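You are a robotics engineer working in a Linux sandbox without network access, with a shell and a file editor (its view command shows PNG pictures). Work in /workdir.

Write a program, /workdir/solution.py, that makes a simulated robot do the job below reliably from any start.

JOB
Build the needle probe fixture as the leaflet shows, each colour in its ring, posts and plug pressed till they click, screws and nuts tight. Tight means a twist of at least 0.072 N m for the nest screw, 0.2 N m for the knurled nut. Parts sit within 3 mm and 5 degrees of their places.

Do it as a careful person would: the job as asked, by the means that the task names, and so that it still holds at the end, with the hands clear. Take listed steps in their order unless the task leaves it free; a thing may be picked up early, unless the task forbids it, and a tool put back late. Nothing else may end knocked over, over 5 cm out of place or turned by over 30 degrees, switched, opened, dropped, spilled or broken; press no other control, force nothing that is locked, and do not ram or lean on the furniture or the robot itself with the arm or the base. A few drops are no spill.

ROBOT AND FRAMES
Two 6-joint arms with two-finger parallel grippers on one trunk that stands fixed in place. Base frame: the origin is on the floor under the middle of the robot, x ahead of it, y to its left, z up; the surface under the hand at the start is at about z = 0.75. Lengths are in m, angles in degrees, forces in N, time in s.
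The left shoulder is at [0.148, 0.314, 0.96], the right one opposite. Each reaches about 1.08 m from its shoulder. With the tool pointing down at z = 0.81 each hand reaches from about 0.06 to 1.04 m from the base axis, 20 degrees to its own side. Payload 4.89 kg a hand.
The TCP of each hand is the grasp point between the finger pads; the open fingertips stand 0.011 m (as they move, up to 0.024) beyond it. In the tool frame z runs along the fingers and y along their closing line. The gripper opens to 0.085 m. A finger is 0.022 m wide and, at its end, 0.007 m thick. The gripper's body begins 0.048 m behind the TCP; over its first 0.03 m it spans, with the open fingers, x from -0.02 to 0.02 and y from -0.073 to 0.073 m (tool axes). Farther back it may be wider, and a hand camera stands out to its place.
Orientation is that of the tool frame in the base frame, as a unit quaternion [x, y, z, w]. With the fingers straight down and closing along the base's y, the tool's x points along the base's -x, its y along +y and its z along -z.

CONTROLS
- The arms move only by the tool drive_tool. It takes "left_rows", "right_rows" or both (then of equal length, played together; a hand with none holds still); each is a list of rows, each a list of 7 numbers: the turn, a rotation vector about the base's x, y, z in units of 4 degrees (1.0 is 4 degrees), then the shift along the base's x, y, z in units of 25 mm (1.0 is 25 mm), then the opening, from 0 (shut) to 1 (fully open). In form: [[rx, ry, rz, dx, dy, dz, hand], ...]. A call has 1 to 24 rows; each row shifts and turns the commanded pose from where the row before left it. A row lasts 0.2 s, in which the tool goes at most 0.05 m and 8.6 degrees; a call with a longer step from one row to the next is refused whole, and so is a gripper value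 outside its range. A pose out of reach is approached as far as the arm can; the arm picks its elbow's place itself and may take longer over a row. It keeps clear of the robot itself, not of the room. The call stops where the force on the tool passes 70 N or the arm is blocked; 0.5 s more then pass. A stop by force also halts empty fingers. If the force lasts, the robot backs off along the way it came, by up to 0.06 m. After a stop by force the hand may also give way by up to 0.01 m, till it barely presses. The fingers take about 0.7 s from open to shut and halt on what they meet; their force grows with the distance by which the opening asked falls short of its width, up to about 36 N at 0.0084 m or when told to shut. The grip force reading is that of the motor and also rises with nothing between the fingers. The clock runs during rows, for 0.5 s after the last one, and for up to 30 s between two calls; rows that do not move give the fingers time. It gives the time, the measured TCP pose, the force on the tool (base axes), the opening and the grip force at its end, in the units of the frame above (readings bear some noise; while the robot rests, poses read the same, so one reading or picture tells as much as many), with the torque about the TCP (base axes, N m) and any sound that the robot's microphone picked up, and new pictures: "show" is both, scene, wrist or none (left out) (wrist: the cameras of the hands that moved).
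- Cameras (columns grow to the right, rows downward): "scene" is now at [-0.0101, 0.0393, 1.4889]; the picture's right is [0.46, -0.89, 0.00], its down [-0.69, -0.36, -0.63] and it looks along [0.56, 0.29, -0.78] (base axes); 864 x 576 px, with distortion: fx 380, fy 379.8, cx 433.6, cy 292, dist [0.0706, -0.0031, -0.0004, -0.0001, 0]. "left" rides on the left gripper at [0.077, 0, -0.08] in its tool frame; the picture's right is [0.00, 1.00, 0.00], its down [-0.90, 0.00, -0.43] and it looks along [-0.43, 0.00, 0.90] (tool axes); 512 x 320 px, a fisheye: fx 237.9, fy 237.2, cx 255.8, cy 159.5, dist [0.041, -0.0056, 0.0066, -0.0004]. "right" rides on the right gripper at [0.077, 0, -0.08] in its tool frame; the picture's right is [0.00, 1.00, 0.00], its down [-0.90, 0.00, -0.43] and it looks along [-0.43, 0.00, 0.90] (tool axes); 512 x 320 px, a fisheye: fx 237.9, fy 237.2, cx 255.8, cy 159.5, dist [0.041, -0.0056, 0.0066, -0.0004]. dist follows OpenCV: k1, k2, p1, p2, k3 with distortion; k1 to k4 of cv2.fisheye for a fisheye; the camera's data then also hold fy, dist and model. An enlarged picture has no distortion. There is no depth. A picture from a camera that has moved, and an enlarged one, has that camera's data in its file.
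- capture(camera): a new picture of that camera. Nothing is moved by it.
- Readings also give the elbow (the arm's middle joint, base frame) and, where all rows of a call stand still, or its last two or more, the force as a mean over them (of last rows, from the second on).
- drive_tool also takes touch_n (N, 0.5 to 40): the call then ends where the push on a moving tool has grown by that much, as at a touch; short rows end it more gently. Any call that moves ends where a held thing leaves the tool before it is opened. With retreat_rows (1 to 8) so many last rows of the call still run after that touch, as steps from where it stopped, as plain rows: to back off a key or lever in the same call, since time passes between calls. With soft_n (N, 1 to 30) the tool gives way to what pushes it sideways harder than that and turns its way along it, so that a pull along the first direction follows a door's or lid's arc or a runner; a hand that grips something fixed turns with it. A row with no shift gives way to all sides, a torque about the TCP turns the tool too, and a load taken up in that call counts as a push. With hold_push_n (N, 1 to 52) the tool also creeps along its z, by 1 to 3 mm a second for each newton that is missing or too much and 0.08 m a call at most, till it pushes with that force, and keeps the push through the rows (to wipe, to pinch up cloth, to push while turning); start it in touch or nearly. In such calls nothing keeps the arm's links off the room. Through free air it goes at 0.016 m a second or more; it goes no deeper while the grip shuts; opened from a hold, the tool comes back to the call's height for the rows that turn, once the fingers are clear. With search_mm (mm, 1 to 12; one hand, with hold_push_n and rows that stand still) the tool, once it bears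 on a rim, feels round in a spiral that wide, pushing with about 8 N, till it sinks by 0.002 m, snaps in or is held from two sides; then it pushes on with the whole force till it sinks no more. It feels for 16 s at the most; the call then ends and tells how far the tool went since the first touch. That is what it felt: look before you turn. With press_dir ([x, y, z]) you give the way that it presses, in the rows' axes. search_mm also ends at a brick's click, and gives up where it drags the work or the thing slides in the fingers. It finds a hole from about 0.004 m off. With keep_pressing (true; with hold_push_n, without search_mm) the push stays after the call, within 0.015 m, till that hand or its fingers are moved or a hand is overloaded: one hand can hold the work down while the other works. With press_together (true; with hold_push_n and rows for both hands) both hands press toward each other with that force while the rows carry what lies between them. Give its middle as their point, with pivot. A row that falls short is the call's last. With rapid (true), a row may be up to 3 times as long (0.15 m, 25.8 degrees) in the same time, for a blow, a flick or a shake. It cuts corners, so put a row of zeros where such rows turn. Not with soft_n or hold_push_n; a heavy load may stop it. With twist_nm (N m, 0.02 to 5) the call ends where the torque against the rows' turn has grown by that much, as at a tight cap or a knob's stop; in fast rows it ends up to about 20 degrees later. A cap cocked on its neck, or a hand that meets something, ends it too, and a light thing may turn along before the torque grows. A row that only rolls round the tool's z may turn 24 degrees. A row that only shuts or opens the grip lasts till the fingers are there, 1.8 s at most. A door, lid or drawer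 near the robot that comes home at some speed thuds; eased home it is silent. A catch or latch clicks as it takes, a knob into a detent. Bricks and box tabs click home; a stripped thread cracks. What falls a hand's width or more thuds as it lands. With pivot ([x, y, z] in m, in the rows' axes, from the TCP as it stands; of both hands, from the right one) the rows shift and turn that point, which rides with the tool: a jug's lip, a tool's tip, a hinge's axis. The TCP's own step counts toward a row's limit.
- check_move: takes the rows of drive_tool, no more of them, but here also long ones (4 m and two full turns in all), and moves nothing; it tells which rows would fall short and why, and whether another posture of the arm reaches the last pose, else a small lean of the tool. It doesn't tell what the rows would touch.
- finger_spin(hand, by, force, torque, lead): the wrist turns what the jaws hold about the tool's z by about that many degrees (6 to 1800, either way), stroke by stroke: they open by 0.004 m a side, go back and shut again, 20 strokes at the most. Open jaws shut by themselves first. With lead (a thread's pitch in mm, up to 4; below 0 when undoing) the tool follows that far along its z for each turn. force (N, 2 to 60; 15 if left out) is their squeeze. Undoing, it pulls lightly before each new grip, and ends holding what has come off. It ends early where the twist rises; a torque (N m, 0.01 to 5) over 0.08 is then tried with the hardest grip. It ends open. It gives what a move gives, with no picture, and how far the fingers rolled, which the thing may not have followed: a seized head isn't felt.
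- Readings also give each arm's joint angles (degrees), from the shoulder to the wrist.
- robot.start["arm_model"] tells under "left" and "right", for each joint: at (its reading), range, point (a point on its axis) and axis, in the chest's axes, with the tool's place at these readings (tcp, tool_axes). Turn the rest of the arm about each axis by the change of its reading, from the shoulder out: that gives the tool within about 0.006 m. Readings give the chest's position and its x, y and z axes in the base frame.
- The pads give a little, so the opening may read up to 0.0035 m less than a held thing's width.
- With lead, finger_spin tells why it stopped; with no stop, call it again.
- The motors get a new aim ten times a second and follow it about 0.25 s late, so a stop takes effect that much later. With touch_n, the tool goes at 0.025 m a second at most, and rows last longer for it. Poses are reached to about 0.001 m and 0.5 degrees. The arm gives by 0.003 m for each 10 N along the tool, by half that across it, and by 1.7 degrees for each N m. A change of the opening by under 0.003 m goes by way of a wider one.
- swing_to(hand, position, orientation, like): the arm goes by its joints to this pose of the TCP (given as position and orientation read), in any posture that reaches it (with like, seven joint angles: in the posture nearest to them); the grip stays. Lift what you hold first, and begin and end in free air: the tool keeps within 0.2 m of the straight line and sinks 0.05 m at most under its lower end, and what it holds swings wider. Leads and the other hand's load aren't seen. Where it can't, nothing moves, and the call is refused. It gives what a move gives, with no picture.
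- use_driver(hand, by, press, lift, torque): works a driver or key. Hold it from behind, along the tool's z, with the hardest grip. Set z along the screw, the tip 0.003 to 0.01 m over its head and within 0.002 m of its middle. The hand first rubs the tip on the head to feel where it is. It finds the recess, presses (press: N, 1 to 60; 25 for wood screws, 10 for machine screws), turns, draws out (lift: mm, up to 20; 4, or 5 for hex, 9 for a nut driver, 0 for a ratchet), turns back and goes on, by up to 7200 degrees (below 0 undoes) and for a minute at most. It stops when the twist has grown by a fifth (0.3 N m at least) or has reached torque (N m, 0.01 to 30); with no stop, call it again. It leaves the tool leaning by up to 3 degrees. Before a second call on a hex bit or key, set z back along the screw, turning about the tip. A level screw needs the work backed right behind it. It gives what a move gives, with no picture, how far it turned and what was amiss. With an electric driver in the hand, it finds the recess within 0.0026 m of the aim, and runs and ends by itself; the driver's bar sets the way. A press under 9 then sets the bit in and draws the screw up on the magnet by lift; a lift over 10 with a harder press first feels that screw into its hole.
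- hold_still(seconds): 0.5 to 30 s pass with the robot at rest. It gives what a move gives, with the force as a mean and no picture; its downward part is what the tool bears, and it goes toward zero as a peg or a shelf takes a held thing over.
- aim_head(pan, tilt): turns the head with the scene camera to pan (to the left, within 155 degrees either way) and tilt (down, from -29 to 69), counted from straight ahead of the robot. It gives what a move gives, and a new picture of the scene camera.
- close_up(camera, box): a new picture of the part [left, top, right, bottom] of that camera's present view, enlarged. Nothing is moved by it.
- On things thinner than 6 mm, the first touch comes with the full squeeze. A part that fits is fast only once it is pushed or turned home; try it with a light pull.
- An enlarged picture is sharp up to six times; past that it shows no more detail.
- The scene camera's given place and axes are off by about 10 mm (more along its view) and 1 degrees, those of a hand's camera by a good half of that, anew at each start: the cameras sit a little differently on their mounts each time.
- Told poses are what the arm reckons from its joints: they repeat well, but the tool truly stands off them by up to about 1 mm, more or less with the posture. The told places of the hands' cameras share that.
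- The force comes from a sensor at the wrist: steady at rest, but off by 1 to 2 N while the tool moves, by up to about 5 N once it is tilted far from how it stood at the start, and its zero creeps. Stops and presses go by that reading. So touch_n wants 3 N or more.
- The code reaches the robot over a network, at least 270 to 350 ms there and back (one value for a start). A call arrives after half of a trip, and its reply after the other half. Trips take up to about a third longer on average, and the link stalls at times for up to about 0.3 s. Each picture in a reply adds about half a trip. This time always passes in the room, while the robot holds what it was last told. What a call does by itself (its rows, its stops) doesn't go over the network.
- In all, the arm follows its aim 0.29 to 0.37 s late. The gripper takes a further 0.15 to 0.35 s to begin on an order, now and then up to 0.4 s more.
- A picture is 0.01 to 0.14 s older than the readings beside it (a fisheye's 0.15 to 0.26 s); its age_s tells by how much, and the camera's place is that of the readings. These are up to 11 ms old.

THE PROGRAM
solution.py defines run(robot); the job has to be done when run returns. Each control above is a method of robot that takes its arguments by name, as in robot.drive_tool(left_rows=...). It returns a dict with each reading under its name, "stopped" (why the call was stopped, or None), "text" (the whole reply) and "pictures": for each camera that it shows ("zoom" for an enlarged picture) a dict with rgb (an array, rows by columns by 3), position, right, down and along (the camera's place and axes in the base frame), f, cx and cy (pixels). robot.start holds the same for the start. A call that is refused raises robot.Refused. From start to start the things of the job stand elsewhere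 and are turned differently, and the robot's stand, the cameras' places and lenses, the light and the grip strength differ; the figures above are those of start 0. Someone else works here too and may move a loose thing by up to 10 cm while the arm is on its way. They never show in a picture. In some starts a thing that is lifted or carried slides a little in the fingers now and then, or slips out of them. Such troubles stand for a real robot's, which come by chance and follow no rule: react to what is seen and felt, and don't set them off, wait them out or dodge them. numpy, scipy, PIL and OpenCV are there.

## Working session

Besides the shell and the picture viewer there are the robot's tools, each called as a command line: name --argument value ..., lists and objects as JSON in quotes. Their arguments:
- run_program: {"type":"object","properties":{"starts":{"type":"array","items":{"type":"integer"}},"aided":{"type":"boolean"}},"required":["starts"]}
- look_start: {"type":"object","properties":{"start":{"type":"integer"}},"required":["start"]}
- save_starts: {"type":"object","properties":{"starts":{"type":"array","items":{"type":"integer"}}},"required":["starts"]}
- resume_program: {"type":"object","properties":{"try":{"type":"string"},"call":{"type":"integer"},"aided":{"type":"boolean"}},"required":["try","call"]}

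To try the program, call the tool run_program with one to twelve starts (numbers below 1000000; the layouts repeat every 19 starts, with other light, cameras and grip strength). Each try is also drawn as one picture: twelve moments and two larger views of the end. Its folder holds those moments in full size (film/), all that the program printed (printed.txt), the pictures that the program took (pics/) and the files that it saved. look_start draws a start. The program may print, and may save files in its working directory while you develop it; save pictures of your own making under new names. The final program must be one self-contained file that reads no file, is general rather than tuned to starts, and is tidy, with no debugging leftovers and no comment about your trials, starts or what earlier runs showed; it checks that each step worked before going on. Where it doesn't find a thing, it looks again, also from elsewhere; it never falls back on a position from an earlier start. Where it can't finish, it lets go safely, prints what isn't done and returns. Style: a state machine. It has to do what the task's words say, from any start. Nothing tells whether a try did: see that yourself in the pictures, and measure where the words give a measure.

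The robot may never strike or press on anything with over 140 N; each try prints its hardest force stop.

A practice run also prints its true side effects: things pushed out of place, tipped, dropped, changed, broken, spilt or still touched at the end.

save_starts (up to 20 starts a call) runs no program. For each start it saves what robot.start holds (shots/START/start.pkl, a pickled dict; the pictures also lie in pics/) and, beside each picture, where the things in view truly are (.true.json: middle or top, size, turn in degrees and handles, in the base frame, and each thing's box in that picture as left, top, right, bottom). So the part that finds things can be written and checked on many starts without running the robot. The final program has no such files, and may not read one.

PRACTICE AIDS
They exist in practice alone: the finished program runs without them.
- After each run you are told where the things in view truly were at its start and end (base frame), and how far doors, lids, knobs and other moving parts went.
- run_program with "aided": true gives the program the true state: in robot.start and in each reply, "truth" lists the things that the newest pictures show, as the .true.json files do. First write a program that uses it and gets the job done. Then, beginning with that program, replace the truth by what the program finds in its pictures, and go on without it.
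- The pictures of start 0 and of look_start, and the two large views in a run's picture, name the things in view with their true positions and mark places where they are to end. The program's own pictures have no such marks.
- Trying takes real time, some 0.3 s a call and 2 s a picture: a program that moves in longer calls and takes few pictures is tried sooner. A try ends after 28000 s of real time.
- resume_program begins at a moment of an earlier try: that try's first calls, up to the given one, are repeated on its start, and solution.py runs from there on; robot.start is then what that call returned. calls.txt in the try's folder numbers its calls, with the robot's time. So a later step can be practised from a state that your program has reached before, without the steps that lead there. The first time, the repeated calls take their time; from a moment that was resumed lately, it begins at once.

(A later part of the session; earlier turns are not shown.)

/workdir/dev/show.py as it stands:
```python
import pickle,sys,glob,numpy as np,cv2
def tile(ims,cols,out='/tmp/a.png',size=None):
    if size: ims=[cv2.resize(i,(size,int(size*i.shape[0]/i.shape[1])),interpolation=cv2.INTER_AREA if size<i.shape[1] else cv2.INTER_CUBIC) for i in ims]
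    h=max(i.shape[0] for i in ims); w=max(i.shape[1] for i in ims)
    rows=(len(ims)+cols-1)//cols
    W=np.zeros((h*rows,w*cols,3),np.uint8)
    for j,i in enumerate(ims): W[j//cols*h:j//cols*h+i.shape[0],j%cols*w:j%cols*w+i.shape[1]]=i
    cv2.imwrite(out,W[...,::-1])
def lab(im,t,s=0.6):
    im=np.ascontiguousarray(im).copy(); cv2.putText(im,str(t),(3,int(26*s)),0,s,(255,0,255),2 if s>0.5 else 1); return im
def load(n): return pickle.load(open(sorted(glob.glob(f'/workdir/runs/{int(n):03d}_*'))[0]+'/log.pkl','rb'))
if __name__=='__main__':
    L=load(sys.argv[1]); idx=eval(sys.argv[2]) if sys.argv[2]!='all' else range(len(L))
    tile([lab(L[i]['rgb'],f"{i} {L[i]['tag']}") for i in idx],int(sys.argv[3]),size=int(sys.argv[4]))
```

```bash
cd /workdir; ls; ls src dev runs
```

```text
dev
pics
runs
shots
solution.py
src
start0
dev:
env.py
lib0.py
lib1.py
meas0.py
meas1.py
meas2.py
mont.py
rect0.py
show.py
t1.py
truth.py
v1.py

runs:
002_start0
003_start0
004_start0
005_start0
006_start0
007_start12
007_start20
007_start21
007_start24
007_start25
007_start4
009_start0
009_start19
009_start38
009_start57

src:
a_geom.py
b_shape.py
c_parts.py
d_vision.py
```

```bash
cd /workdir; cat src/a_geom.py src/b_shape.py
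```

```text
"""Builds the needle probe fixture of the leaflet with the left arm.

Lengths are in mm and angles in degrees; a pose is a 4 x 4 matrix in the base
frame. A part's own frame has its origin under its middle, z up and x along it.
"""
from collections import namedtuple
from enum import Enum, auto
from itertools import product

import cv2
import numpy as np
from scipy.optimize import least_squares
from scipy.spatial.transform import Rotation

TABLE = 750.0
UP = np.array([0.0, 0.0, 1.0])
FINGERS_DOWN = np.diag([-1.0, 1.0, -1.0])


# ---------------------------------------------------------------- geometry

def unit(v):
    v = np.asarray(v, float)
    return v / np.maximum(np.linalg.norm(v, axis=-1, keepdims=True), 1e-9)


def turn(rotvec):
    return Rotation.from_rotvec(np.array(rotvec, float), degrees=True).as_matrix()


def rotvec_of(matrix):
    return Rotation.from_matrix(matrix).as_rotvec(degrees=True)


def pose(place=(0, 0, 0), axes=None, yaw=0.0):
    result = np.eye(4)
    result[:3, :3] = turn(UP * yaw) if axes is None else axes
    result[:3, 3] = place
    return result


def inverse(frame):
    return pose(-frame[:3, :3].T @ frame[:3, 3], frame[:3, :3].T)


def apply(frame, points):
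    return np.asarray(points, float) @ frame[:3, :3].T + frame[:3, 3]


def shifted(frame, by):
    return pose(frame[:3, 3] + by, frame[:3, :3])


def turned(frame, rotvec, about):
    """The frame after a turn (base axes) about a point."""
    matrix = turn(rotvec)
    return pose(about - matrix @ about, matrix) @ frame


def swing(a, b):
    """The shortest turn from direction a to direction b."""
    axis = np.cross(a, b)
    angle = np.degrees(np.arctan2(np.linalg.norm(axis), np.dot(a, b)))
    return unit(axis) * angle


def angle_between(a, b):
    return float(np.degrees(np.arctan2(np.linalg.norm(np.cross(a, b)), np.dot(a, b))))


def yaw_of(frame):
    return float(np.degrees(np.arctan2(frame[1, 0], frame[0, 0])))


def tilt_of(frame):
    return angle_between(frame[:3, 2], UP)


def wrap(angle):
    return (angle + 180.0) % 360.0 - 180.0


def level_gap(a, b):
    return float(np.hypot(a[0] - b[0], a[1] - b[1]))


def compass(count):
    """Level directions, evenly spread."""
    a = np.arange(count) * 2 * np.pi / count
    return np.c_[np.cos(a), np.sin(a), 0 * a]


def corners_of(low, high):
    return np.array(list(product(*zip(low, high))), float)


# ---------------------------------------------------------------- shapes

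class Shape:
    """A thing made of boxes and upright cylinders, with the edges and colours that it shows."""

    def __init__(self, step):
        self.step = step
        self.boxes, self.cylinders, self.walls = [], [], []
        self.points, self.tangents = np.zeros((0, 3)), np.zeros((0, 3))
        self.spots, self.colours = np.zeros((0, 3)), []

    def _add(self, points, tangents):
        self.points = np.vstack([self.points, points])
        self.tangents = np.vstack([self.tangents, np.broadcast_to(tangents, points.shape)])
        return self

    def line(self, a, b):
        a, b = np.array(a, float), np.array(b, float)
        count = max(1, round(np.linalg.norm(b - a) / self.step))
        return self._add(a + np.outer((np.arange(count) + 0.5) / count, b - a), unit(b - a))

    def rectangle(self, x, y, length, width, z):
        corners = [(x + i * length / 2, y + j * width / 2, z)
                   for i, j in ((1, 1), (-1, 1), (-1, -1), (1, -1))]
        for k in range(4):
            self.line(corners[k - 1], corners[k])
        return self

    def circle(self, x, y, radius, z):
        out = compass(max(12, round(2 * np.pi * radius / self.step)))
        return self._add((x, y, z) + radius * out, np.cross(UP, out))

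    def box(self, x, y, length, width, low, high, edges="top"):
        self.boxes.append((np.array([x - length / 2, y - width / 2, low]),
                           np.array([x + length / 2, y + width / 2, high])))
        if "top" in edges:
            self.rectangle(x, y, length, width, high)
        if "foot" in edges:
            self.rectangle(x, y, length, width, low)
        if "side" in edges:
            for i in (-length / 2, length / 2):
                for j in (-width / 2, width / 2):
                    self.line((x + i, y + j, low), (x + i, y + j, high))
        return self

    def cylinder(self, x, y, radius, low, high, edges="top side"):
        self.cylinders.append((x, y, radius, low, high))
        if "top" in edges:
            self.circle(x, y, radius, high)
        if "foot" in edges:
            self.circle(x, y, radius, low)
        if "side" in edges:
            count = max(1, round((high - low) / self.step))
            self.walls += [(x, y, low + (high - low) * (k + 0.5) / count, radius, side)
                           for k in range(count) for side in (-1, 1)]
        return self

    def paint(self, colour, spots):
        self.spots = np.vstack([self.spots, spots])
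        self.colours += [colour] * len(spots)
        return self

    def paint_ring(self, colour, x, y, radius, z, count=6):
        return self.paint(colour, (x, y, z) + radius * compass(count))

    def bounds(self):
        corners = [corner for box in self.boxes for corner in box]
        for x, y, radius, low, high in self.cylinders:
            corners += [(x - radius, y - radius, low), (x + radius, y + radius, high)]
        return np.min(corners, axis=0), np.max(corners, axis=0)

    def surface(self):
        """Points spread over all of the solids' faces."""
        def spread(low, high):
            return np.linspace(low, high, int((high - low) / 4) + 2)

        points = []
        for low, high in self.boxes:
            grid = np.stack(np.meshgrid(*map(spread, low, high)), -1).reshape(-1, 3)
            points.append(grid[((grid == low) | (grid == high)).any(1)])
        for x, y, radius, low, high in self.cylinders:
            points += [(x, y, z) + radius * compass(16) for z in spread(low, high)]
            points += [(x, y, z) + radius / 2 * compass(6) for z in (low, high)]
        return np.vstack(points)

    def hides(self, points, eye, grow=-0.1):
        """Which points lie behind the solids as seen from the eye (all in the shape's frame)."""
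        ray = unit(eye - points)
        ray = np.where(np.abs(ray) < 1e-9, 1e-9, ray)
        hidden = np.zeros(len(points), bool)
        for low, high in self.boxes:
            a, b = (low - grow - points) / ray, (high + grow - points) / ray
            enter, leave = np.minimum(a, b).max(1), np.maximum(a, b).min(1)
            hidden |= leave > np.maximum(enter, 0)
        for x, y, radius, low, high in self.cylinders:
            off = points[:, :2] - (x, y)
            square = (ray[:, :2] ** 2).sum(1)
            middle = -(off * ray[:, :2]).sum(1) / square
            room = middle ** 2 - ((off ** 2).sum(1) - (radius + grow) ** 2) / square
            half = np.sqrt(np.maximum(room, 0))
            a, b = (low - grow - points[:, 2]) / ray[:, 2], (high + grow - points[:, 2]) / ray[:, 2]
            enter = np.maximum(middle - half, np.minimum(a, b))
            leave = np.minimum(middle + half, np.maximum(a, b))
            hidden |= leave > np.maximum(enter, 0)
        return hidden

    def outline(self, eye):
        """Points and tangents of the edges and silhouettes that the eye sees."""
        points, tangents = self.points, self.tangents
        if self.walls:
            walls = np.array(self.walls)
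            toward = eye[:2] - walls[:, :2]
            spread = np.arccos(np.minimum(walls[:, 3] / np.linalg.norm(toward, axis=1), 1))
            a = np.arctan2(toward[:, 1], toward[:, 0]) + walls[:, 4] * spread
            rim = (walls[:, :3] + walls[:, 3:4] * np.c_[np.cos(a), np.sin(a), 0 * a])[spread > 1.2]
            points = np.vstack([points, rim])
            tangents = np.vstack([tangents, np.tile(UP, (len(rim), 1))])
        seen = ~self.hides(points, eye)
        return points[seen], tangents[seen]
```

```bash
cd /workdir; cat src/c_parts.py
```

```text
# ---------------------------------------------------------------- the gripper

PAD_HALF = 11.0
Grip = namedtuple("Grip", "tool width cost")


def fingertip(opening):
    """How far the fingertips stand beyond the TCP."""
    return np.sqrt(57.15 ** 2 - (opening / 2 - 5.8) ** 2) - 32.85


def gripper_shape(opening):
    tip, half = fingertip(opening), opening / 2
    shape = Shape(4)
    for side in (-1, 1):
        shape.box(0, side * (half + 3.75), 2 * PAD_HALF, 7.5, tip - 38, tip, "")
        shape.box(0, side * (half + 13), 17, 12, tip - 40, tip - 9, "")
        shape.box(0, side * (half + 18), 39, 34, tip - 62, tip - 37, "")
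    shape.box(0, 0, 40, 146, -95, -42, "").box(0, 0, 84, 84, -230, -68, "")
    return shape.box(68, 0, 56, 40, -115, -66, "")


def grip(width, height, yaw=0, x=0, pitch=0, along=0, depth=0, cost=0):
    """A grip in the part's frame.

    The part's point (x, 0, height) lies 'along' from the pads' middle line and 'depth'
    from their tips. With a pitch the hand leans to the side of its camera.
    """
    axes = turn(UP * yaw) @ turn((0, -pitch, 0)) @ FINGERS_DOWN
    place = np.array([x, 0, height]) - axes @ (along, 0, fingertip(width) - depth)
    return Grip(pose(place, axes), width, cost + abs(pitch) / 5 + abs(x) / 10)


def upright_grips(width, height, yaws=(0,), places=(0,), pitches=(0, 12, -12, 24, -24, 36, -36)):
    """Grips from above whose lowest pad corner is at the given height."""
    return [grip(width, height + PAD_HALF * abs(np.sin(np.radians(pitch))) / 2, yaw, x, pitch,
                 np.sign(pitch) * PAD_HALF / 2)
            for yaw, x, pitch in product(yaws, places, pitches)]


def corner_grips(width, height, radius, yaws=(0,), pitches=(36, 45, 54, -45, -54, 126, 135, -135, -144)):
    """Slanted grips by the pads' corners, which can turn a part onto or off its side."""
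    grips = []
    for yaw, pitch in product(yaws, pitches):
        sin, cos = np.sin(np.radians(pitch)), np.cos(np.radians(pitch))
        sunk = min(radius - 1.5, 8.0)
        along = -np.sign(sin * cos) * (PAD_HALF - sunk * abs(cos))
        grips.append(grip(width, height, yaw, 0, pitch, along, sunk * abs(sin), cost=4))
    return grips


# ---------------------------------------------------------------- the kit

class Kind:
    """A sort of part: its shape, the turn after which it looks the same, and how to hold it.

    'rests' are the turns from upright in which it can lie after a fall. A flat kind has none,
    but may lie aslant on something else.
    """

    def __init__(self, name, shape, symmetry, grips=(), rests=(), grid=1.2, flat=False):
        self.name, self.shape, self.symmetry, self.grid, self.flat = name, shape, symmetry, grid, flat
        self.grips = sorted(grips, key=lambda option: option.cost)
        self.rests = [turn(rest) for rest in rests]
        self.surface = shape.surface()
        self.corners = corners_of(*shape.bounds())
        self.middle = shape.spots[np.array(shape.colours) == shape.colours[0]].mean(0)
        self.radius = float(np.linalg.norm(self.surface - self.middle, axis=1).max())

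    def centre(self, frame):
        return apply(frame, self.middle)

    def attitudes(self, fallen=False):
        """Poses in which it rests on the plane z = 0, with its middle over the origin."""
        step = min(15.0, np.degrees(1.5 * self.grid / self.radius))
        poses = []
        for axes in self.rests if fallen else [np.eye(3)]:
            height = -((self.surface - self.middle) @ axes.T)[:, 2].min()
            span = self.symmetry if abs(axes[2, 2]) > 0.9 else 360
            for yaw in np.arange(0, span, step) if span != ROUND else [0]:
                turned_axes = turn(UP * yaw) @ axes
                poses.append(pose(UP * height - turned_axes @ self.middle, turned_axes))
        return poses

    def alike(self, frame):
        """The poses that can't be told from this one."""
        if self.symmetry == ROUND and 30 < tilt_of(frame) < 150:
            frame = frame @ pose(yaw=np.degrees(np.arctan2(frame[2, 1], frame[2, 0])))
            return [frame, frame @ pose(yaw=180)]
        return [frame @ pose(yaw=yaw) for yaw in range(0, 360, self.symmetry)]


ROUND = 15
PLATE = 13.0
STUDS, SCREW_HOLES, DOWELS = (-85, 85), (-56, 56), (-26, 26)
POST_RINGS = {"black": (-26, -52), "red": (-62, -52)}
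SOCKET = (50, -52)
PROBE_RINGS = [("black", -39, 16), ("green", -13, 16), ("red", 13, 16), ("yellow", 39, 16),
               ("red", -39, -16), ("yellow", -13, -16), ("green", 13, -16), ("white", 39, -16)]
BLOCK_SLOTS = [pose((x, y, 6)) for x, y in product((-54, -18, 18, 54), (-21, 21))]
ON_SIDE, ON_HEAD = (0, 90, 0), (0, 180, 0)


def make_base():
    shape = Shape(4).box(0, -7.5, 207.8, 124.8, 3, PLATE)
    shape.paint("pale", [(x, y, PLATE) for x, y in product((-95, 10, 95), (-60, 45))])
    for stud, hole, dowel in zip(STUDS, SCREW_HOLES, DOWELS):
        shape.cylinder(stud, 0, 4, PLATE, PLATE + 57, "side").circle(hole, 0, 3.1, PLATE)
        shape.cylinder(dowel, 0, 3, PLATE, PLATE + 6, "")
    for colour, (x, y) in POST_RINGS.items():
        shape.circle(x, y, 10.4, PLATE).circle(x, y, 4.6, PLATE).paint_ring(colour, x, y, 7.5, PLATE)
    return Kind("base", shape.box(*SOCKET, 29.2, 13.2, PLATE, PLATE + 6.2, "top foot"), 360, grid=3, flat=True)


def make_block():
    shape = Shape(4).box(0, 0, 140, 72, 0, 38, "top side")
    shape.paint("black", [(x, y, 38) for x, y in product((-66, -36, 0, 36, 66), (-32, 0, 32))])
    return Kind("probe block", shape, 180, grid=3)


def make_nest():
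    shape = Shape(3).box(0, 0, 130, 58, 0, 8, "side").rectangle(0, 0, 93.8, 58, 13)
    for side in (-1, 1):
        shape.box(side * 45.9, 0, 2, 58, 7, 13, "").box(0, side * 28, 93.8, 2, 7, 13, "")
        shape.line((side * 65, -29, 8), (side * 65, 29, 8))
        for y in (-29, 29):
            shape.line((side * 47, y, 8), (side * 65, y, 8))
        shape.circle(side * SCREW_HOLES[1], 0, 2.9, 7.7).circle(side * DOWELS[1], 0, 3.2, 7.5)
    shape.paint("pale", [(x, y, 8) for x, y in product((-58, -35, 0, 35, 58), (-19, 19))])
    grips = upright_grips(58, 2, places=(0, 16, -16, 32, -32), pitches=(0, 20, -20))
    return Kind("nest", shape, 180, grips, grid=3, flat=True)


def make_board():
    shape = Shape(2.5).box(0, 0, 86, 50, 0, 1.7).box(0, 0, 19.8, 14.9, 1.7, 15.5, "top side foot")
    shape.box(-37, 0, 10, 16, 1.7, 8.6, "top side foot")
    for _, x, y in PROBE_RINGS:
        shape.circle(x, y, 2.7, 1.7)
    shape.paint("red", [(x, y, 1.7) for x, y in product((-31, -21, 21, 31), (-15, 15))])
    shape.paint_ring("black", 0, 0, 4, 15.5, 3).paint_ring("pale", -37, 0, 2.5, 8.6, 3)
    grips = upright_grips(15, 4.5, (0, 180)) + upright_grips(20, 4.5, (90, 270))
    return Kind("board", shape, 360, grips, grid=2.5, flat=True)


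def make_bridge():
    shape = Shape(4).box(0, 0, 195.7, 55.9, 0, 12, "top side")
    shape.paint("blue", [(x, y, 12) for x, y in product((-88, -62, 62, 88), (-18, 18))])
    for x in STUDS:
        shape.circle(x, 0, 5.3, 12)
    for colour, x, y in PROBE_RINGS:
        shape.circle(x, y, 9.9, 12).circle(x, y, 4.3, 12).paint_ring(colour, x, y, 7.1, 12, 2)
    grips = upright_grips(56, 2, (0, 180), (0, 20, -20, 40, -40), (0, 20, -20))
    return Kind("bridge", shape, 360, grips, grid=3, flat=True)


def make_screw():
    shape = Shape(0.8).cylinder(0, 0, 4.4, 12, 15.1, "top side foot").cylinder(0, 0, 3.5, 15, 16, "top")
    shape.cylinder(0, 0, 2.45, 0, 12, "side").circle(0, 0, 2.1, 0)
    shape.paint_ring("steel", 0, 0, 2, 15.5).paint("steel", [(0, 0, z) for z in (2, 4, 6, 8)])
    grips = [grip(8.8, 12.3, pitch=pitch, along=8.5) for pitch in (15, 25, 35)]
    grips += corner_grips(8.8, 13.8, 4.4, pitches=(28, 33, -140, -150))
    return Kind("screw", shape, ROUND, grips, [(0, 81, 0), ON_HEAD], grid=0.9)


def make_sleeve():
    shape = Shape(1.5).cylinder(0, 0, 9, 0, 30, "top side foot").circle(0, 0, 4.5, 30).circle(0, 0, 4.5, 0)
    shape.paint_ring("white", 0, 0, 7, 30).paint_ring("white", 0, 0, 6, 15).paint_ring("white", 0, 0, 6, 3)
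    return Kind("sleeve", shape, ROUND, upright_grips(18, 15) + corner_grips(18, 21, 9), [ON_SIDE])


def make_nut():
    shape = Shape(1.5).cylinder(0, 0, 12.3, 4, 14, "top side foot").circle(0, 0, 4.4, 14)
    shape.cylinder(0, 0, 8, 0, 4, "side foot").circle(0, 0, 4.4, 0)
    shape.paint_ring("brass", 0, 0, 9.5, 13).paint_ring("brass", 0, 0, 10.5, 6)
    return Kind("nut", shape, ROUND, upright_grips(24, 3.5) + corner_grips(24, 9, 12), [ON_SIDE, ON_HEAD])


def make_post(colour):
    shape = Shape(1.2).cylinder(0, 0, 7.15, 8, 30, "top side foot").circle(0, 0, 2, 30)
    shape.cylinder(0, 0, 2.9, 0, 8, "side")
    shape.paint_ring(colour, 0, 0, 5.5, 28).paint_ring(colour, 0, 0, 5.5, 10)
    grips = upright_grips(14.4, 14) + corner_grips(14.4, 22, 7.2)
    return Kind(colour + " post", shape, ROUND, grips, [ON_SIDE, ON_HEAD])


def make_plug():
    shape = Shape(1.5).box(0, 0, 31.7, 13.9, 6, 23.5, "top side foot").box(0, 0, 24, 8, 0, 6, "side foot")
    shape.paint("orange", corners_of((-13, -4.5, 8), (13, 4.5, 22)))
    grips = upright_grips(32, 10, (90,)) + upright_grips(14, 10)
    grips += corner_grips(32, 17, 7, (90,)) + corner_grips(14, 17, 16)
    return Kind("plug", shape, 180, grips, [(90, 0, 0), ON_SIDE, ON_HEAD])


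def make_probe(colour):
    shape = Shape(1.2).cylinder(0, 0, 6.25, 32, 53.2, "top side foot").cylinder(0, 0, 2.4, 53, 54.2, "top")
    shape.cylinder(0, 0, 2.9, 14, 32, "side").cylinder(0, 0, 1.0, 0, 14, "side")
    shape.paint_ring(colour, 0, 0, 4.8, 51).paint_ring(colour, 0, 0, 4.8, 35)
    grips = upright_grips(12.5, 41, pitches=(0, 12, 24)) + [grip(12.5, 46, cost=2)]
    grips += corner_grips(12.5, 47.5, 6.2, pitches=(32, 38, 45, -45, -54))
    return Kind(colour + " probe", shape, ROUND, grips, [ON_SIDE, (0, 81, 0)])


BASE, BLOCK, NEST, BOARD, BRIDGE = make_base(), make_block(), make_nest(), make_board(), make_bridge()
SCREW, SLEEVE, NUT, PLUG = make_screw(), make_sleeve(), make_nut(), make_plug()
POSTS = {colour: make_post(colour) for colour in POST_RINGS}
PROBES = {colour: make_probe(colour) for colour, _, _ in PROBE_RINGS}
```

```bash
cd /workdir; cat src/d_vision.py; cat dev/env.py dev/v1.py
```

```text
# ---------------------------------------------------------------- vision

Sighting = namedtuple("Sighting", "quality pose")
STANDING = (5, 5, 0, 0, 0, 8)
LEVEL = (20, 20, 20, 0, 0, 8)
FREE = (10, 10, 10, 15, 15, 15)
EDGE_BINS = 8


def ramp(value, zero, one):
    return np.clip((value - zero) / (one - zero), 0, 1)


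def colour_maps(rgb):
    """How well each pixel fits each named colour, from 0 to 1."""
    smooth = cv2.GaussianBlur(rgb.astype(np.float32) / 255, (0, 0), 0.8)
    hue, strength, value = cv2.split(cv2.cvtColor(smooth, cv2.COLOR_RGB2HSV))

    def tint(middle, spread, weak, strong):
        near = ramp(np.abs(wrap(hue - middle)), spread + 6, spread)
        return near * ramp(strength, weak, strong) * ramp(value, 0.12, 0.22)

    warmth = (smooth[..., 0] - smooth[..., 2]) / (value + 0.05)
    steel = ramp(warmth, 0.22, 0.08) * ramp(strength * value, 0.42, 0.32)
    return {"red": tint(357, 14, 0.3, 0.5), "orange": tint(26, 9, 0.48, 0.62),
            "brass": tint(47, 12, 0.38, 0.52), "yellow": tint(53, 9, 0.42, 0.58),
            "green": tint(135, 30, 0.25, 0.4), "blue": tint(220, 15, 0.35, 0.55),
            "black": ramp(value, 0.5, 0.36) * ramp(strength * value, 0.2, 0.12),
            "steel": steel, "pale": steel * ramp(value, 0.3, 0.42),
            "white": ramp(strength, 0.3, 0.18) * ramp(value, 0.35, 0.5),
            "wood": tint(42, 20, 0.0, 0.2) * ramp(strength, 0.66, 0.56) * ramp(value, 0.3, 0.4)
                    + ramp(smooth[..., :2].min(2), 0.96, 0.99)}


def edge_strength(across, along):
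    """From 0 to 1, given the squared colour slopes across and along a supposed edge."""
    return across / (across + 40.0) * (across / (across + along + 1e-6)) ** 3


class Picture:
    """An enlarged picture from the hand's camera."""

    def __init__(self, data, mount_error, gripper):
        self.rgb = np.asarray(data["rgb"], np.uint8)
        self.size = np.array(self.rgb.shape[1::-1])
        self.focal, self.centre = data["f"], np.array([data["cx"], data["cy"]])
        self.told = told_camera(data)
        self.gripper = gripper
        self.colours = colour_maps(self.rgb)
        self.slopes, self.edge_maps = {}, {}
        self.correct(mount_error)

    def correct(self, mount_error):
        self.camera = self.told @ mount_error
        self.eye = self.camera[:3, 3]

    def project(self, points):
        local = (points - self.eye) @ self.camera[:3, :3]
        return local[..., :2] / np.maximum(local[..., 2:], 1.0) * self.focal + self.centre

    def scale(self, point):
        """Pixels to the mm."""
        return self.focal / max((point - self.eye) @ self.camera[:3, 2], 50.0)

    def contains(self, pixels):
        return ((pixels > 2) & (pixels < self.size - 3)).all(-1)

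    def cells(self, pixels):
        whole = np.clip(np.rint(pixels), 0, self.size - 1).astype(int)
        return whole[..., 1], whole[..., 0]

    def shows(self, points, screens=()):
        """Which points are in the picture and behind neither the gripper nor a (shape, pose)."""
        seen = self.contains(self.project(points))
        for shape, frame in (self.gripper, *screens):
            back = inverse(frame)
            seen[seen] = ~shape.hides(apply(back, points[seen]), apply(back, self.eye))
        return seen

    def colour_at(self, name, points, outside=0.0):
        pixels = self.project(points)
        return np.where(self.contains(pixels), self.colours[name][self.cells(pixels)], outside)

    def slope(self, blur):
        blur = 0.7 * 2 ** (round(2 * np.log2(max(blur / 0.7, 1))) / 2)
        if blur not in self.slopes:
            smooth = cv2.GaussianBlur(self.rgb.astype(np.float32), (0, 0), blur)
            gain = np.hypot(blur, 1.0) / np.hypot(0.7, 1.0) / 8
            self.slopes[blur] = [cv2.Sobel(smooth, -1, dx, 1 - dx, scale=gain) for dx in (1, 0)]
        return self.slopes[blur]

    def edge_map(self, slack):
        """Edge strength by direction, spread over so many pixels."""
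        slack = max(1, round(slack))
        if slack not in self.edge_maps:
            dx, dy = self.slope(slack / 3)
            xx, xy, yy = (dx * dx).sum(2), (dx * dy).sum(2), (dy * dy).sum(2)
            disc = cv2.getStructuringElement(cv2.MORPH_ELLIPSE, (2 * slack - 1,) * 2)
            maps = []
            for c, s, _ in compass(2 * EDGE_BINS)[:EDGE_BINS].tolist():
                across = np.maximum(c * c * xx + 2 * c * s * xy + s * s * yy, 0)
                spread = cv2.dilate(edge_strength(across / 3, (xx + yy - across) / 3), disc)
                maps.append(cv2.GaussianBlur(spread, (0, 0), slack / 2))
            self.edge_maps[slack] = np.array(maps)
        return self.edge_maps[slack]

    def outline(self, shape, frame):
        """The shape's edges as points in the base frame, their pixels and their normals there."""
        points, tangents = shape.outline(apply(inverse(frame), self.eye))
        world = apply(frame, points)
        pixels = self.project(world)
        along = unit(self.project(apply(frame, points + 0.1 * tangents)) - pixels)
        return world, pixels, along[:, ::-1] * (-1, 1)

    def find_edges(self, pixels, normals, doubt):
        """For each pixel, how far along its normal the picture has an edge, and how surely."""
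        pitch = max(0.5, doubt / 4)
        offsets = np.arange(-12, 13) * pitch
        grid = (pixels[:, None] + normals[:, None] * offsets[:, None]).astype(np.float32)
        dx, dy = (cv2.remap(part, grid, None, cv2.INTER_LINEAR) for part in self.slope(doubt / 3))
        nx, ny = normals[:, 0, None, None], normals[:, 1, None, None]
        across, along = ((dx * nx + dy * ny) ** 2).sum(2), ((dy * nx - dx * ny) ** 2).sum(2)
        size = np.sqrt(across)
        before, here, after = size[:, :-2], size[:, 1:-1], size[:, 2:]
        peak = (here >= before) & (here > after)
        bend = np.minimum(before - 2 * here + after, -1e-6)
        offsets = offsets[1:-1] + peak * pitch * (before - after) / (2 * bend)
        sure = peak * edge_strength(across, along)[:, 1:-1] * np.exp(-0.5 * (offsets / doubt) ** 2)
        share = sure ** 2 * here
        return (share * offsets).sum(1) / (share.sum(1) + 1e-9), sure.max(1)

    def match(self, kind, frame, doubt, screens=()):
        """Visible edge points, the ways in which they'd move to the picture's edges, how far, how surely."""
        world, pixels, normals = self.outline(kind.shape, frame)
        seen = self.shows(world, screens)
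        if not seen.any():
            return np.zeros((0, 3)), np.zeros((0, 3)), np.zeros(0), np.zeros(0)
        world, pixels, normals = world[seen], pixels[seen], normals[seen]
        offsets, sure = self.find_edges(pixels, normals, max(1.0, doubt * self.scale(kind.centre(frame))))
        inward = -(normals * (pixels - self.centre)).sum(1) / self.focal
        ways = np.c_[normals, inward] @ self.camera[:3, :3].T
        return world, ways, offsets * ((world - self.eye) @ self.camera[:3, 2]) / self.focal, sure


def told_camera(data):
    axes = Rotation.from_matrix(np.c_[data["right"], data["down"], data["along"]]).as_matrix()
    return pose(1000 * np.asarray(data["position"]), axes)


def fit(pictures, kind, guess, freedom, doubt, screens=(), axes=np.eye(3)):
    """Draws a pose onto the pictures' edges.

    'freedom' is how far the guess may be off along and about the axes; 'doubt' is how far
    from the outline the edges are sought at first.
    """
    centre = kind.centre(guess)
    spread = np.kron(np.eye(2), axes) * np.array(freedom, float)
    change, frame = np.zeros(6), guess
    for reach in np.geomspace(doubt, 0.15, 12):
        normal, pull = np.eye(6), -change
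        for picture in pictures:
            world, ways, gaps, sure = picture.match(kind, frame, reach, screens)
            rows = np.c_[ways, np.radians(np.cross(world - kind.centre(frame), ways))] @ spread
            weights = sure * (3000.0 if kind.flat else 500.0) / max(len(sure), 30)
            normal = normal + rows.T @ (rows * weights[:, None])
            pull = pull + rows.T @ (gaps * weights)
        change = change + np.linalg.solve(normal, pull)
        move = spread @ change
        frame = shifted(turned(guess, move[3:], centre), move[:3])
    return frame


def quality(picture, kind, frame, screens=(), share=0.7):
    """From 0 to 1: how well the picture shows this kind at this pose; 'share' of it should be in view."""
    sure = picture.match(kind, frame, 0.3, screens)[3]
    whole = len(picture.outline(kind.shape, frame)[0])
    spots = apply(frame, kind.shape.spots)
    seen = picture.shows(spots, screens)
    if not seen.any():
        return 0.0
    fits = np.array([picture.colour_at(name, spot) for name, spot in zip(kind.shape.colours, spots)])
    return float(sure.sum() / max(len(sure), share * whole) * ramp(fits[seen].mean(), 0.15, 0.8))


def coloured_places(picture, kind, attitude, places):
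    """The places at which the kind's colours fit in that attitude, and how well."""
    spots = apply(attitude, kind.shape.spots)
    missed = np.zeros(len(places))
    for name, spot in zip(kind.shape.colours, spots):
        missed = missed + 1 - picture.colour_at(name, places + spot, outside=0.5)
        keep = missed < 0.5 * len(spots)
        places, missed = places[keep], missed[keep]
    return places, 1 - missed / len(spots)


def guesses(picture, kind, attitudes, places):
    """Rough sightings from trying each attitude at each place, best first."""
    middles = places + kind.centre(attitudes[0])
    inside = picture.contains(picture.project(middles))
    if not inside.any():
        return []
    scale = picture.scale(middles[inside].mean(0))
    window = np.ones((1 + 2 * round(min(kind.radius / 5, 14) * scale),) * 2, np.uint8)
    near_colour = cv2.dilate(picture.colours[kind.shape.colours[0]], window)
    places = places[inside & (near_colour[picture.cells(picture.project(middles))] > 0.5)]
    edges = picture.edge_map(kind.grid * scale * 0.7)
    found = []
    for attitude in attitudes:
        fitting, colour = coloured_places(picture, kind, attitude, places)
        tiles = np.floor(fitting[:, :2] / max(25, kind.radius)) @ (1, 1000)
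        for tile in np.unique(tiles):
            here = fitting[tiles == tile]
            world, _, normals = picture.outline(kind.shape, shifted(attitude, here.mean(0)))
            some = np.linspace(0, len(world) - 1, min(len(world), 70)).astype(int)
            bins = np.rint(np.arctan2(normals[some, 1], normals[some, 0]) / np.pi * EDGE_BINS).astype(int)
            pixels = picture.project(here[:, None] + world[some] - here.mean(0))
            strength = np.where(picture.contains(pixels), edges[(bins % EDGE_BINS, *picture.cells(pixels))], 0.2)
            scores = strength.mean(1) * (0.5 + colour[tiles == tile])
            found.append(Sighting(scores.max(), shifted(attitude, here[scores.argmax()])))
    return best_first(found)


def best_first(sightings):
    return sorted(sightings, key=lambda sighting: -sighting.quality)


def detect(picture, kind, places, screens=(), fallen=False, freedom=None, most=4):
    """Sightings of a kind that rests at one of the places, best first."""
    freedom = freedom or (FREE if kind.flat else (5, 5, 1, 6, 6, 10) if fallen else STANDING)
    tried, found = [], []
    for guess in guesses(picture, kind, kind.attitudes(fallen), places):
        spots = apply(guess.pose, kind.shape.spots)
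        if any(np.abs(spots - other).max() < 3 * kind.grid + kind.radius / 10 for other in tried):
            continue
        if picture.shows(spots, screens).mean() < 0.3:
            continue
        tried.append(spots)
        frame = fit([picture], kind, guess.pose, freedom, kind.grid, screens)
        found.append(Sighting(quality(picture, kind, frame, screens), frame))
        if len(tried) == most:
            break
    return best_first(found)


def grid_around(point, radius, step, height):
    offsets = np.arange(-int(radius / step), int(radius / step) + 1) * step
    x, y = np.meshgrid(point[0] + offsets, point[1] + offsets)
    return np.c_[x.ravel(), y.ravel(), np.full(x.size, height)]


def calibrate(pictures, frames, plate_height):
    """The camera's mounting error and the base's pose, from the base as fitted in each picture."""
    marks = BASE.shape.points[::5]
    targets = [picture.project(apply(frame, marks)) for picture, frame in zip(pictures, frames)]

    def unpack(values):
        return (pose(values[:3], turn(values[3:6])),
                pose((values[6], values[7], plate_height - PLATE), yaw=values[8]))

    def misses(values):
        mount_error, base = unpack(values)
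        for picture in pictures:
            picture.correct(mount_error)
        return np.concatenate([(picture.project(apply(base, marks)) - target).ravel()
                               for picture, target in zip(pictures, targets)])

    start = np.r_[np.zeros(6), frames[0][:2, 3], yaw_of(frames[0])]
    result = least_squares(misses, start, loss="soft_l1")
    return (*unpack(result.x), float(np.abs(misses(result.x)).mean()))


import sys,glob,time; sys.path.insert(0,'/workdir/dev')
from show import *
for _f in sorted(glob.glob('/workdir/src/[a-z]_*.py')): exec(compile(open(_f).read(),_f,'exec'))
np.set_printoptions(suppress=True,precision=2,linewidth=200)
def mkpic(l,err=np.eye(4)): return Picture(l,err,(gripper_shape(l['w'] if l['w']>1 else l['w']*1000),pose(l['tcp']*1000,l['R'])))
def draw(p,items,s=1,screens=(),im=None):
    if im is None: im=cv2.resize(p.rgb,None,fx=s,fy=s,interpolation=cv2.INTER_CUBIC)
    for k,T,*t in items:
        w,px,n=p.outline(k.shape,T); px=px[p.shows(w,screens)]
        for u in px: cv2.circle(im,tuple((((u+.5)*s-.5)*16).round().astype(int).tolist()),10,(0,255,0),-1,cv2.LINE_AA,4)
        if t and len(px): cv2.putText(im,t[0],tuple((px.max(0)*s).astype(int).tolist()),0,0.45,(255,0,255),1)
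    return im
def crop(p,k,T,size=200,screens=(),m=1.5):
    c=p.project(k.centre(T)); h=k.radius*p.scale(k.centre(T))*m; s=size/(2*h)
    M=np.array([[s,0,size/2-s*c[0]],[0,s,size/2-s*c[1]]]); im=cv2.warpAffine(p.rgb,M,(size,size),flags=cv2.INTER_CUBIC)
    w,px,n=p.outline(k.shape,T); px=px[p.shows(w,screens)]
    for u in px: cv2.circle(im,tuple(((M@[*u,1])*16).round().astype(int).tolist()),8,(0,255,0),-1,cv2.LINE_AA,4)
    return im
from env import *
for s in (4,12,20,21,24,25):
    L=pickle.load(open(f'/workdir/runs/007_start{s}/log.pkl','rb')); P=[mkpic(l) for l in L]
    screens=[]; print('start',s)
    z=750
    for kind,n in ((BASE,1),(BLOCK,1),(BRIDGE,1),(NEST,1),(BOARD,1),(PLUG,1),(NUT,2),(SLEEVE,2),(POSTS['red'],1),(POSTS['black'],1),(SCREW,2)):
        t=time.time(); F=[]
        for p in P:
            pl=grid_around(p.eye+[250,0,0],300,kind.grid,z); pl=pl[(pl[:,0]>380)&(pl[:,0]<1000)]
            F+=detect(p,kind,pl,screens,freedom=LEVEL if kind is BLOCK else None)
        G=[]
        for f in best_first(F):
            if all(level_gap(f.pose[:,3],g.pose[:,3])>20 for g in G): G.append(f)
        if kind is BASE: z=G[0].pose[2,3]
        screens+=[(kind.shape,g.pose) for g in G[:n]]
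        print(f'  {kind.name:11s} {time.time()-t:.1f}s',' '.join(('| ' if i==n else '')+f"{g.quality:.2f}@{g.pose[0,3]:.0f},{g.pose[1,3]:.0f}"+(f",{g.pose[2,3]:.0f} y{yaw_of(g.pose):.0f} t{tilt_of(g.pose):.0f}" if kind.flat and i<n else '') for i,g in enumerate(G[:n+1])))
```

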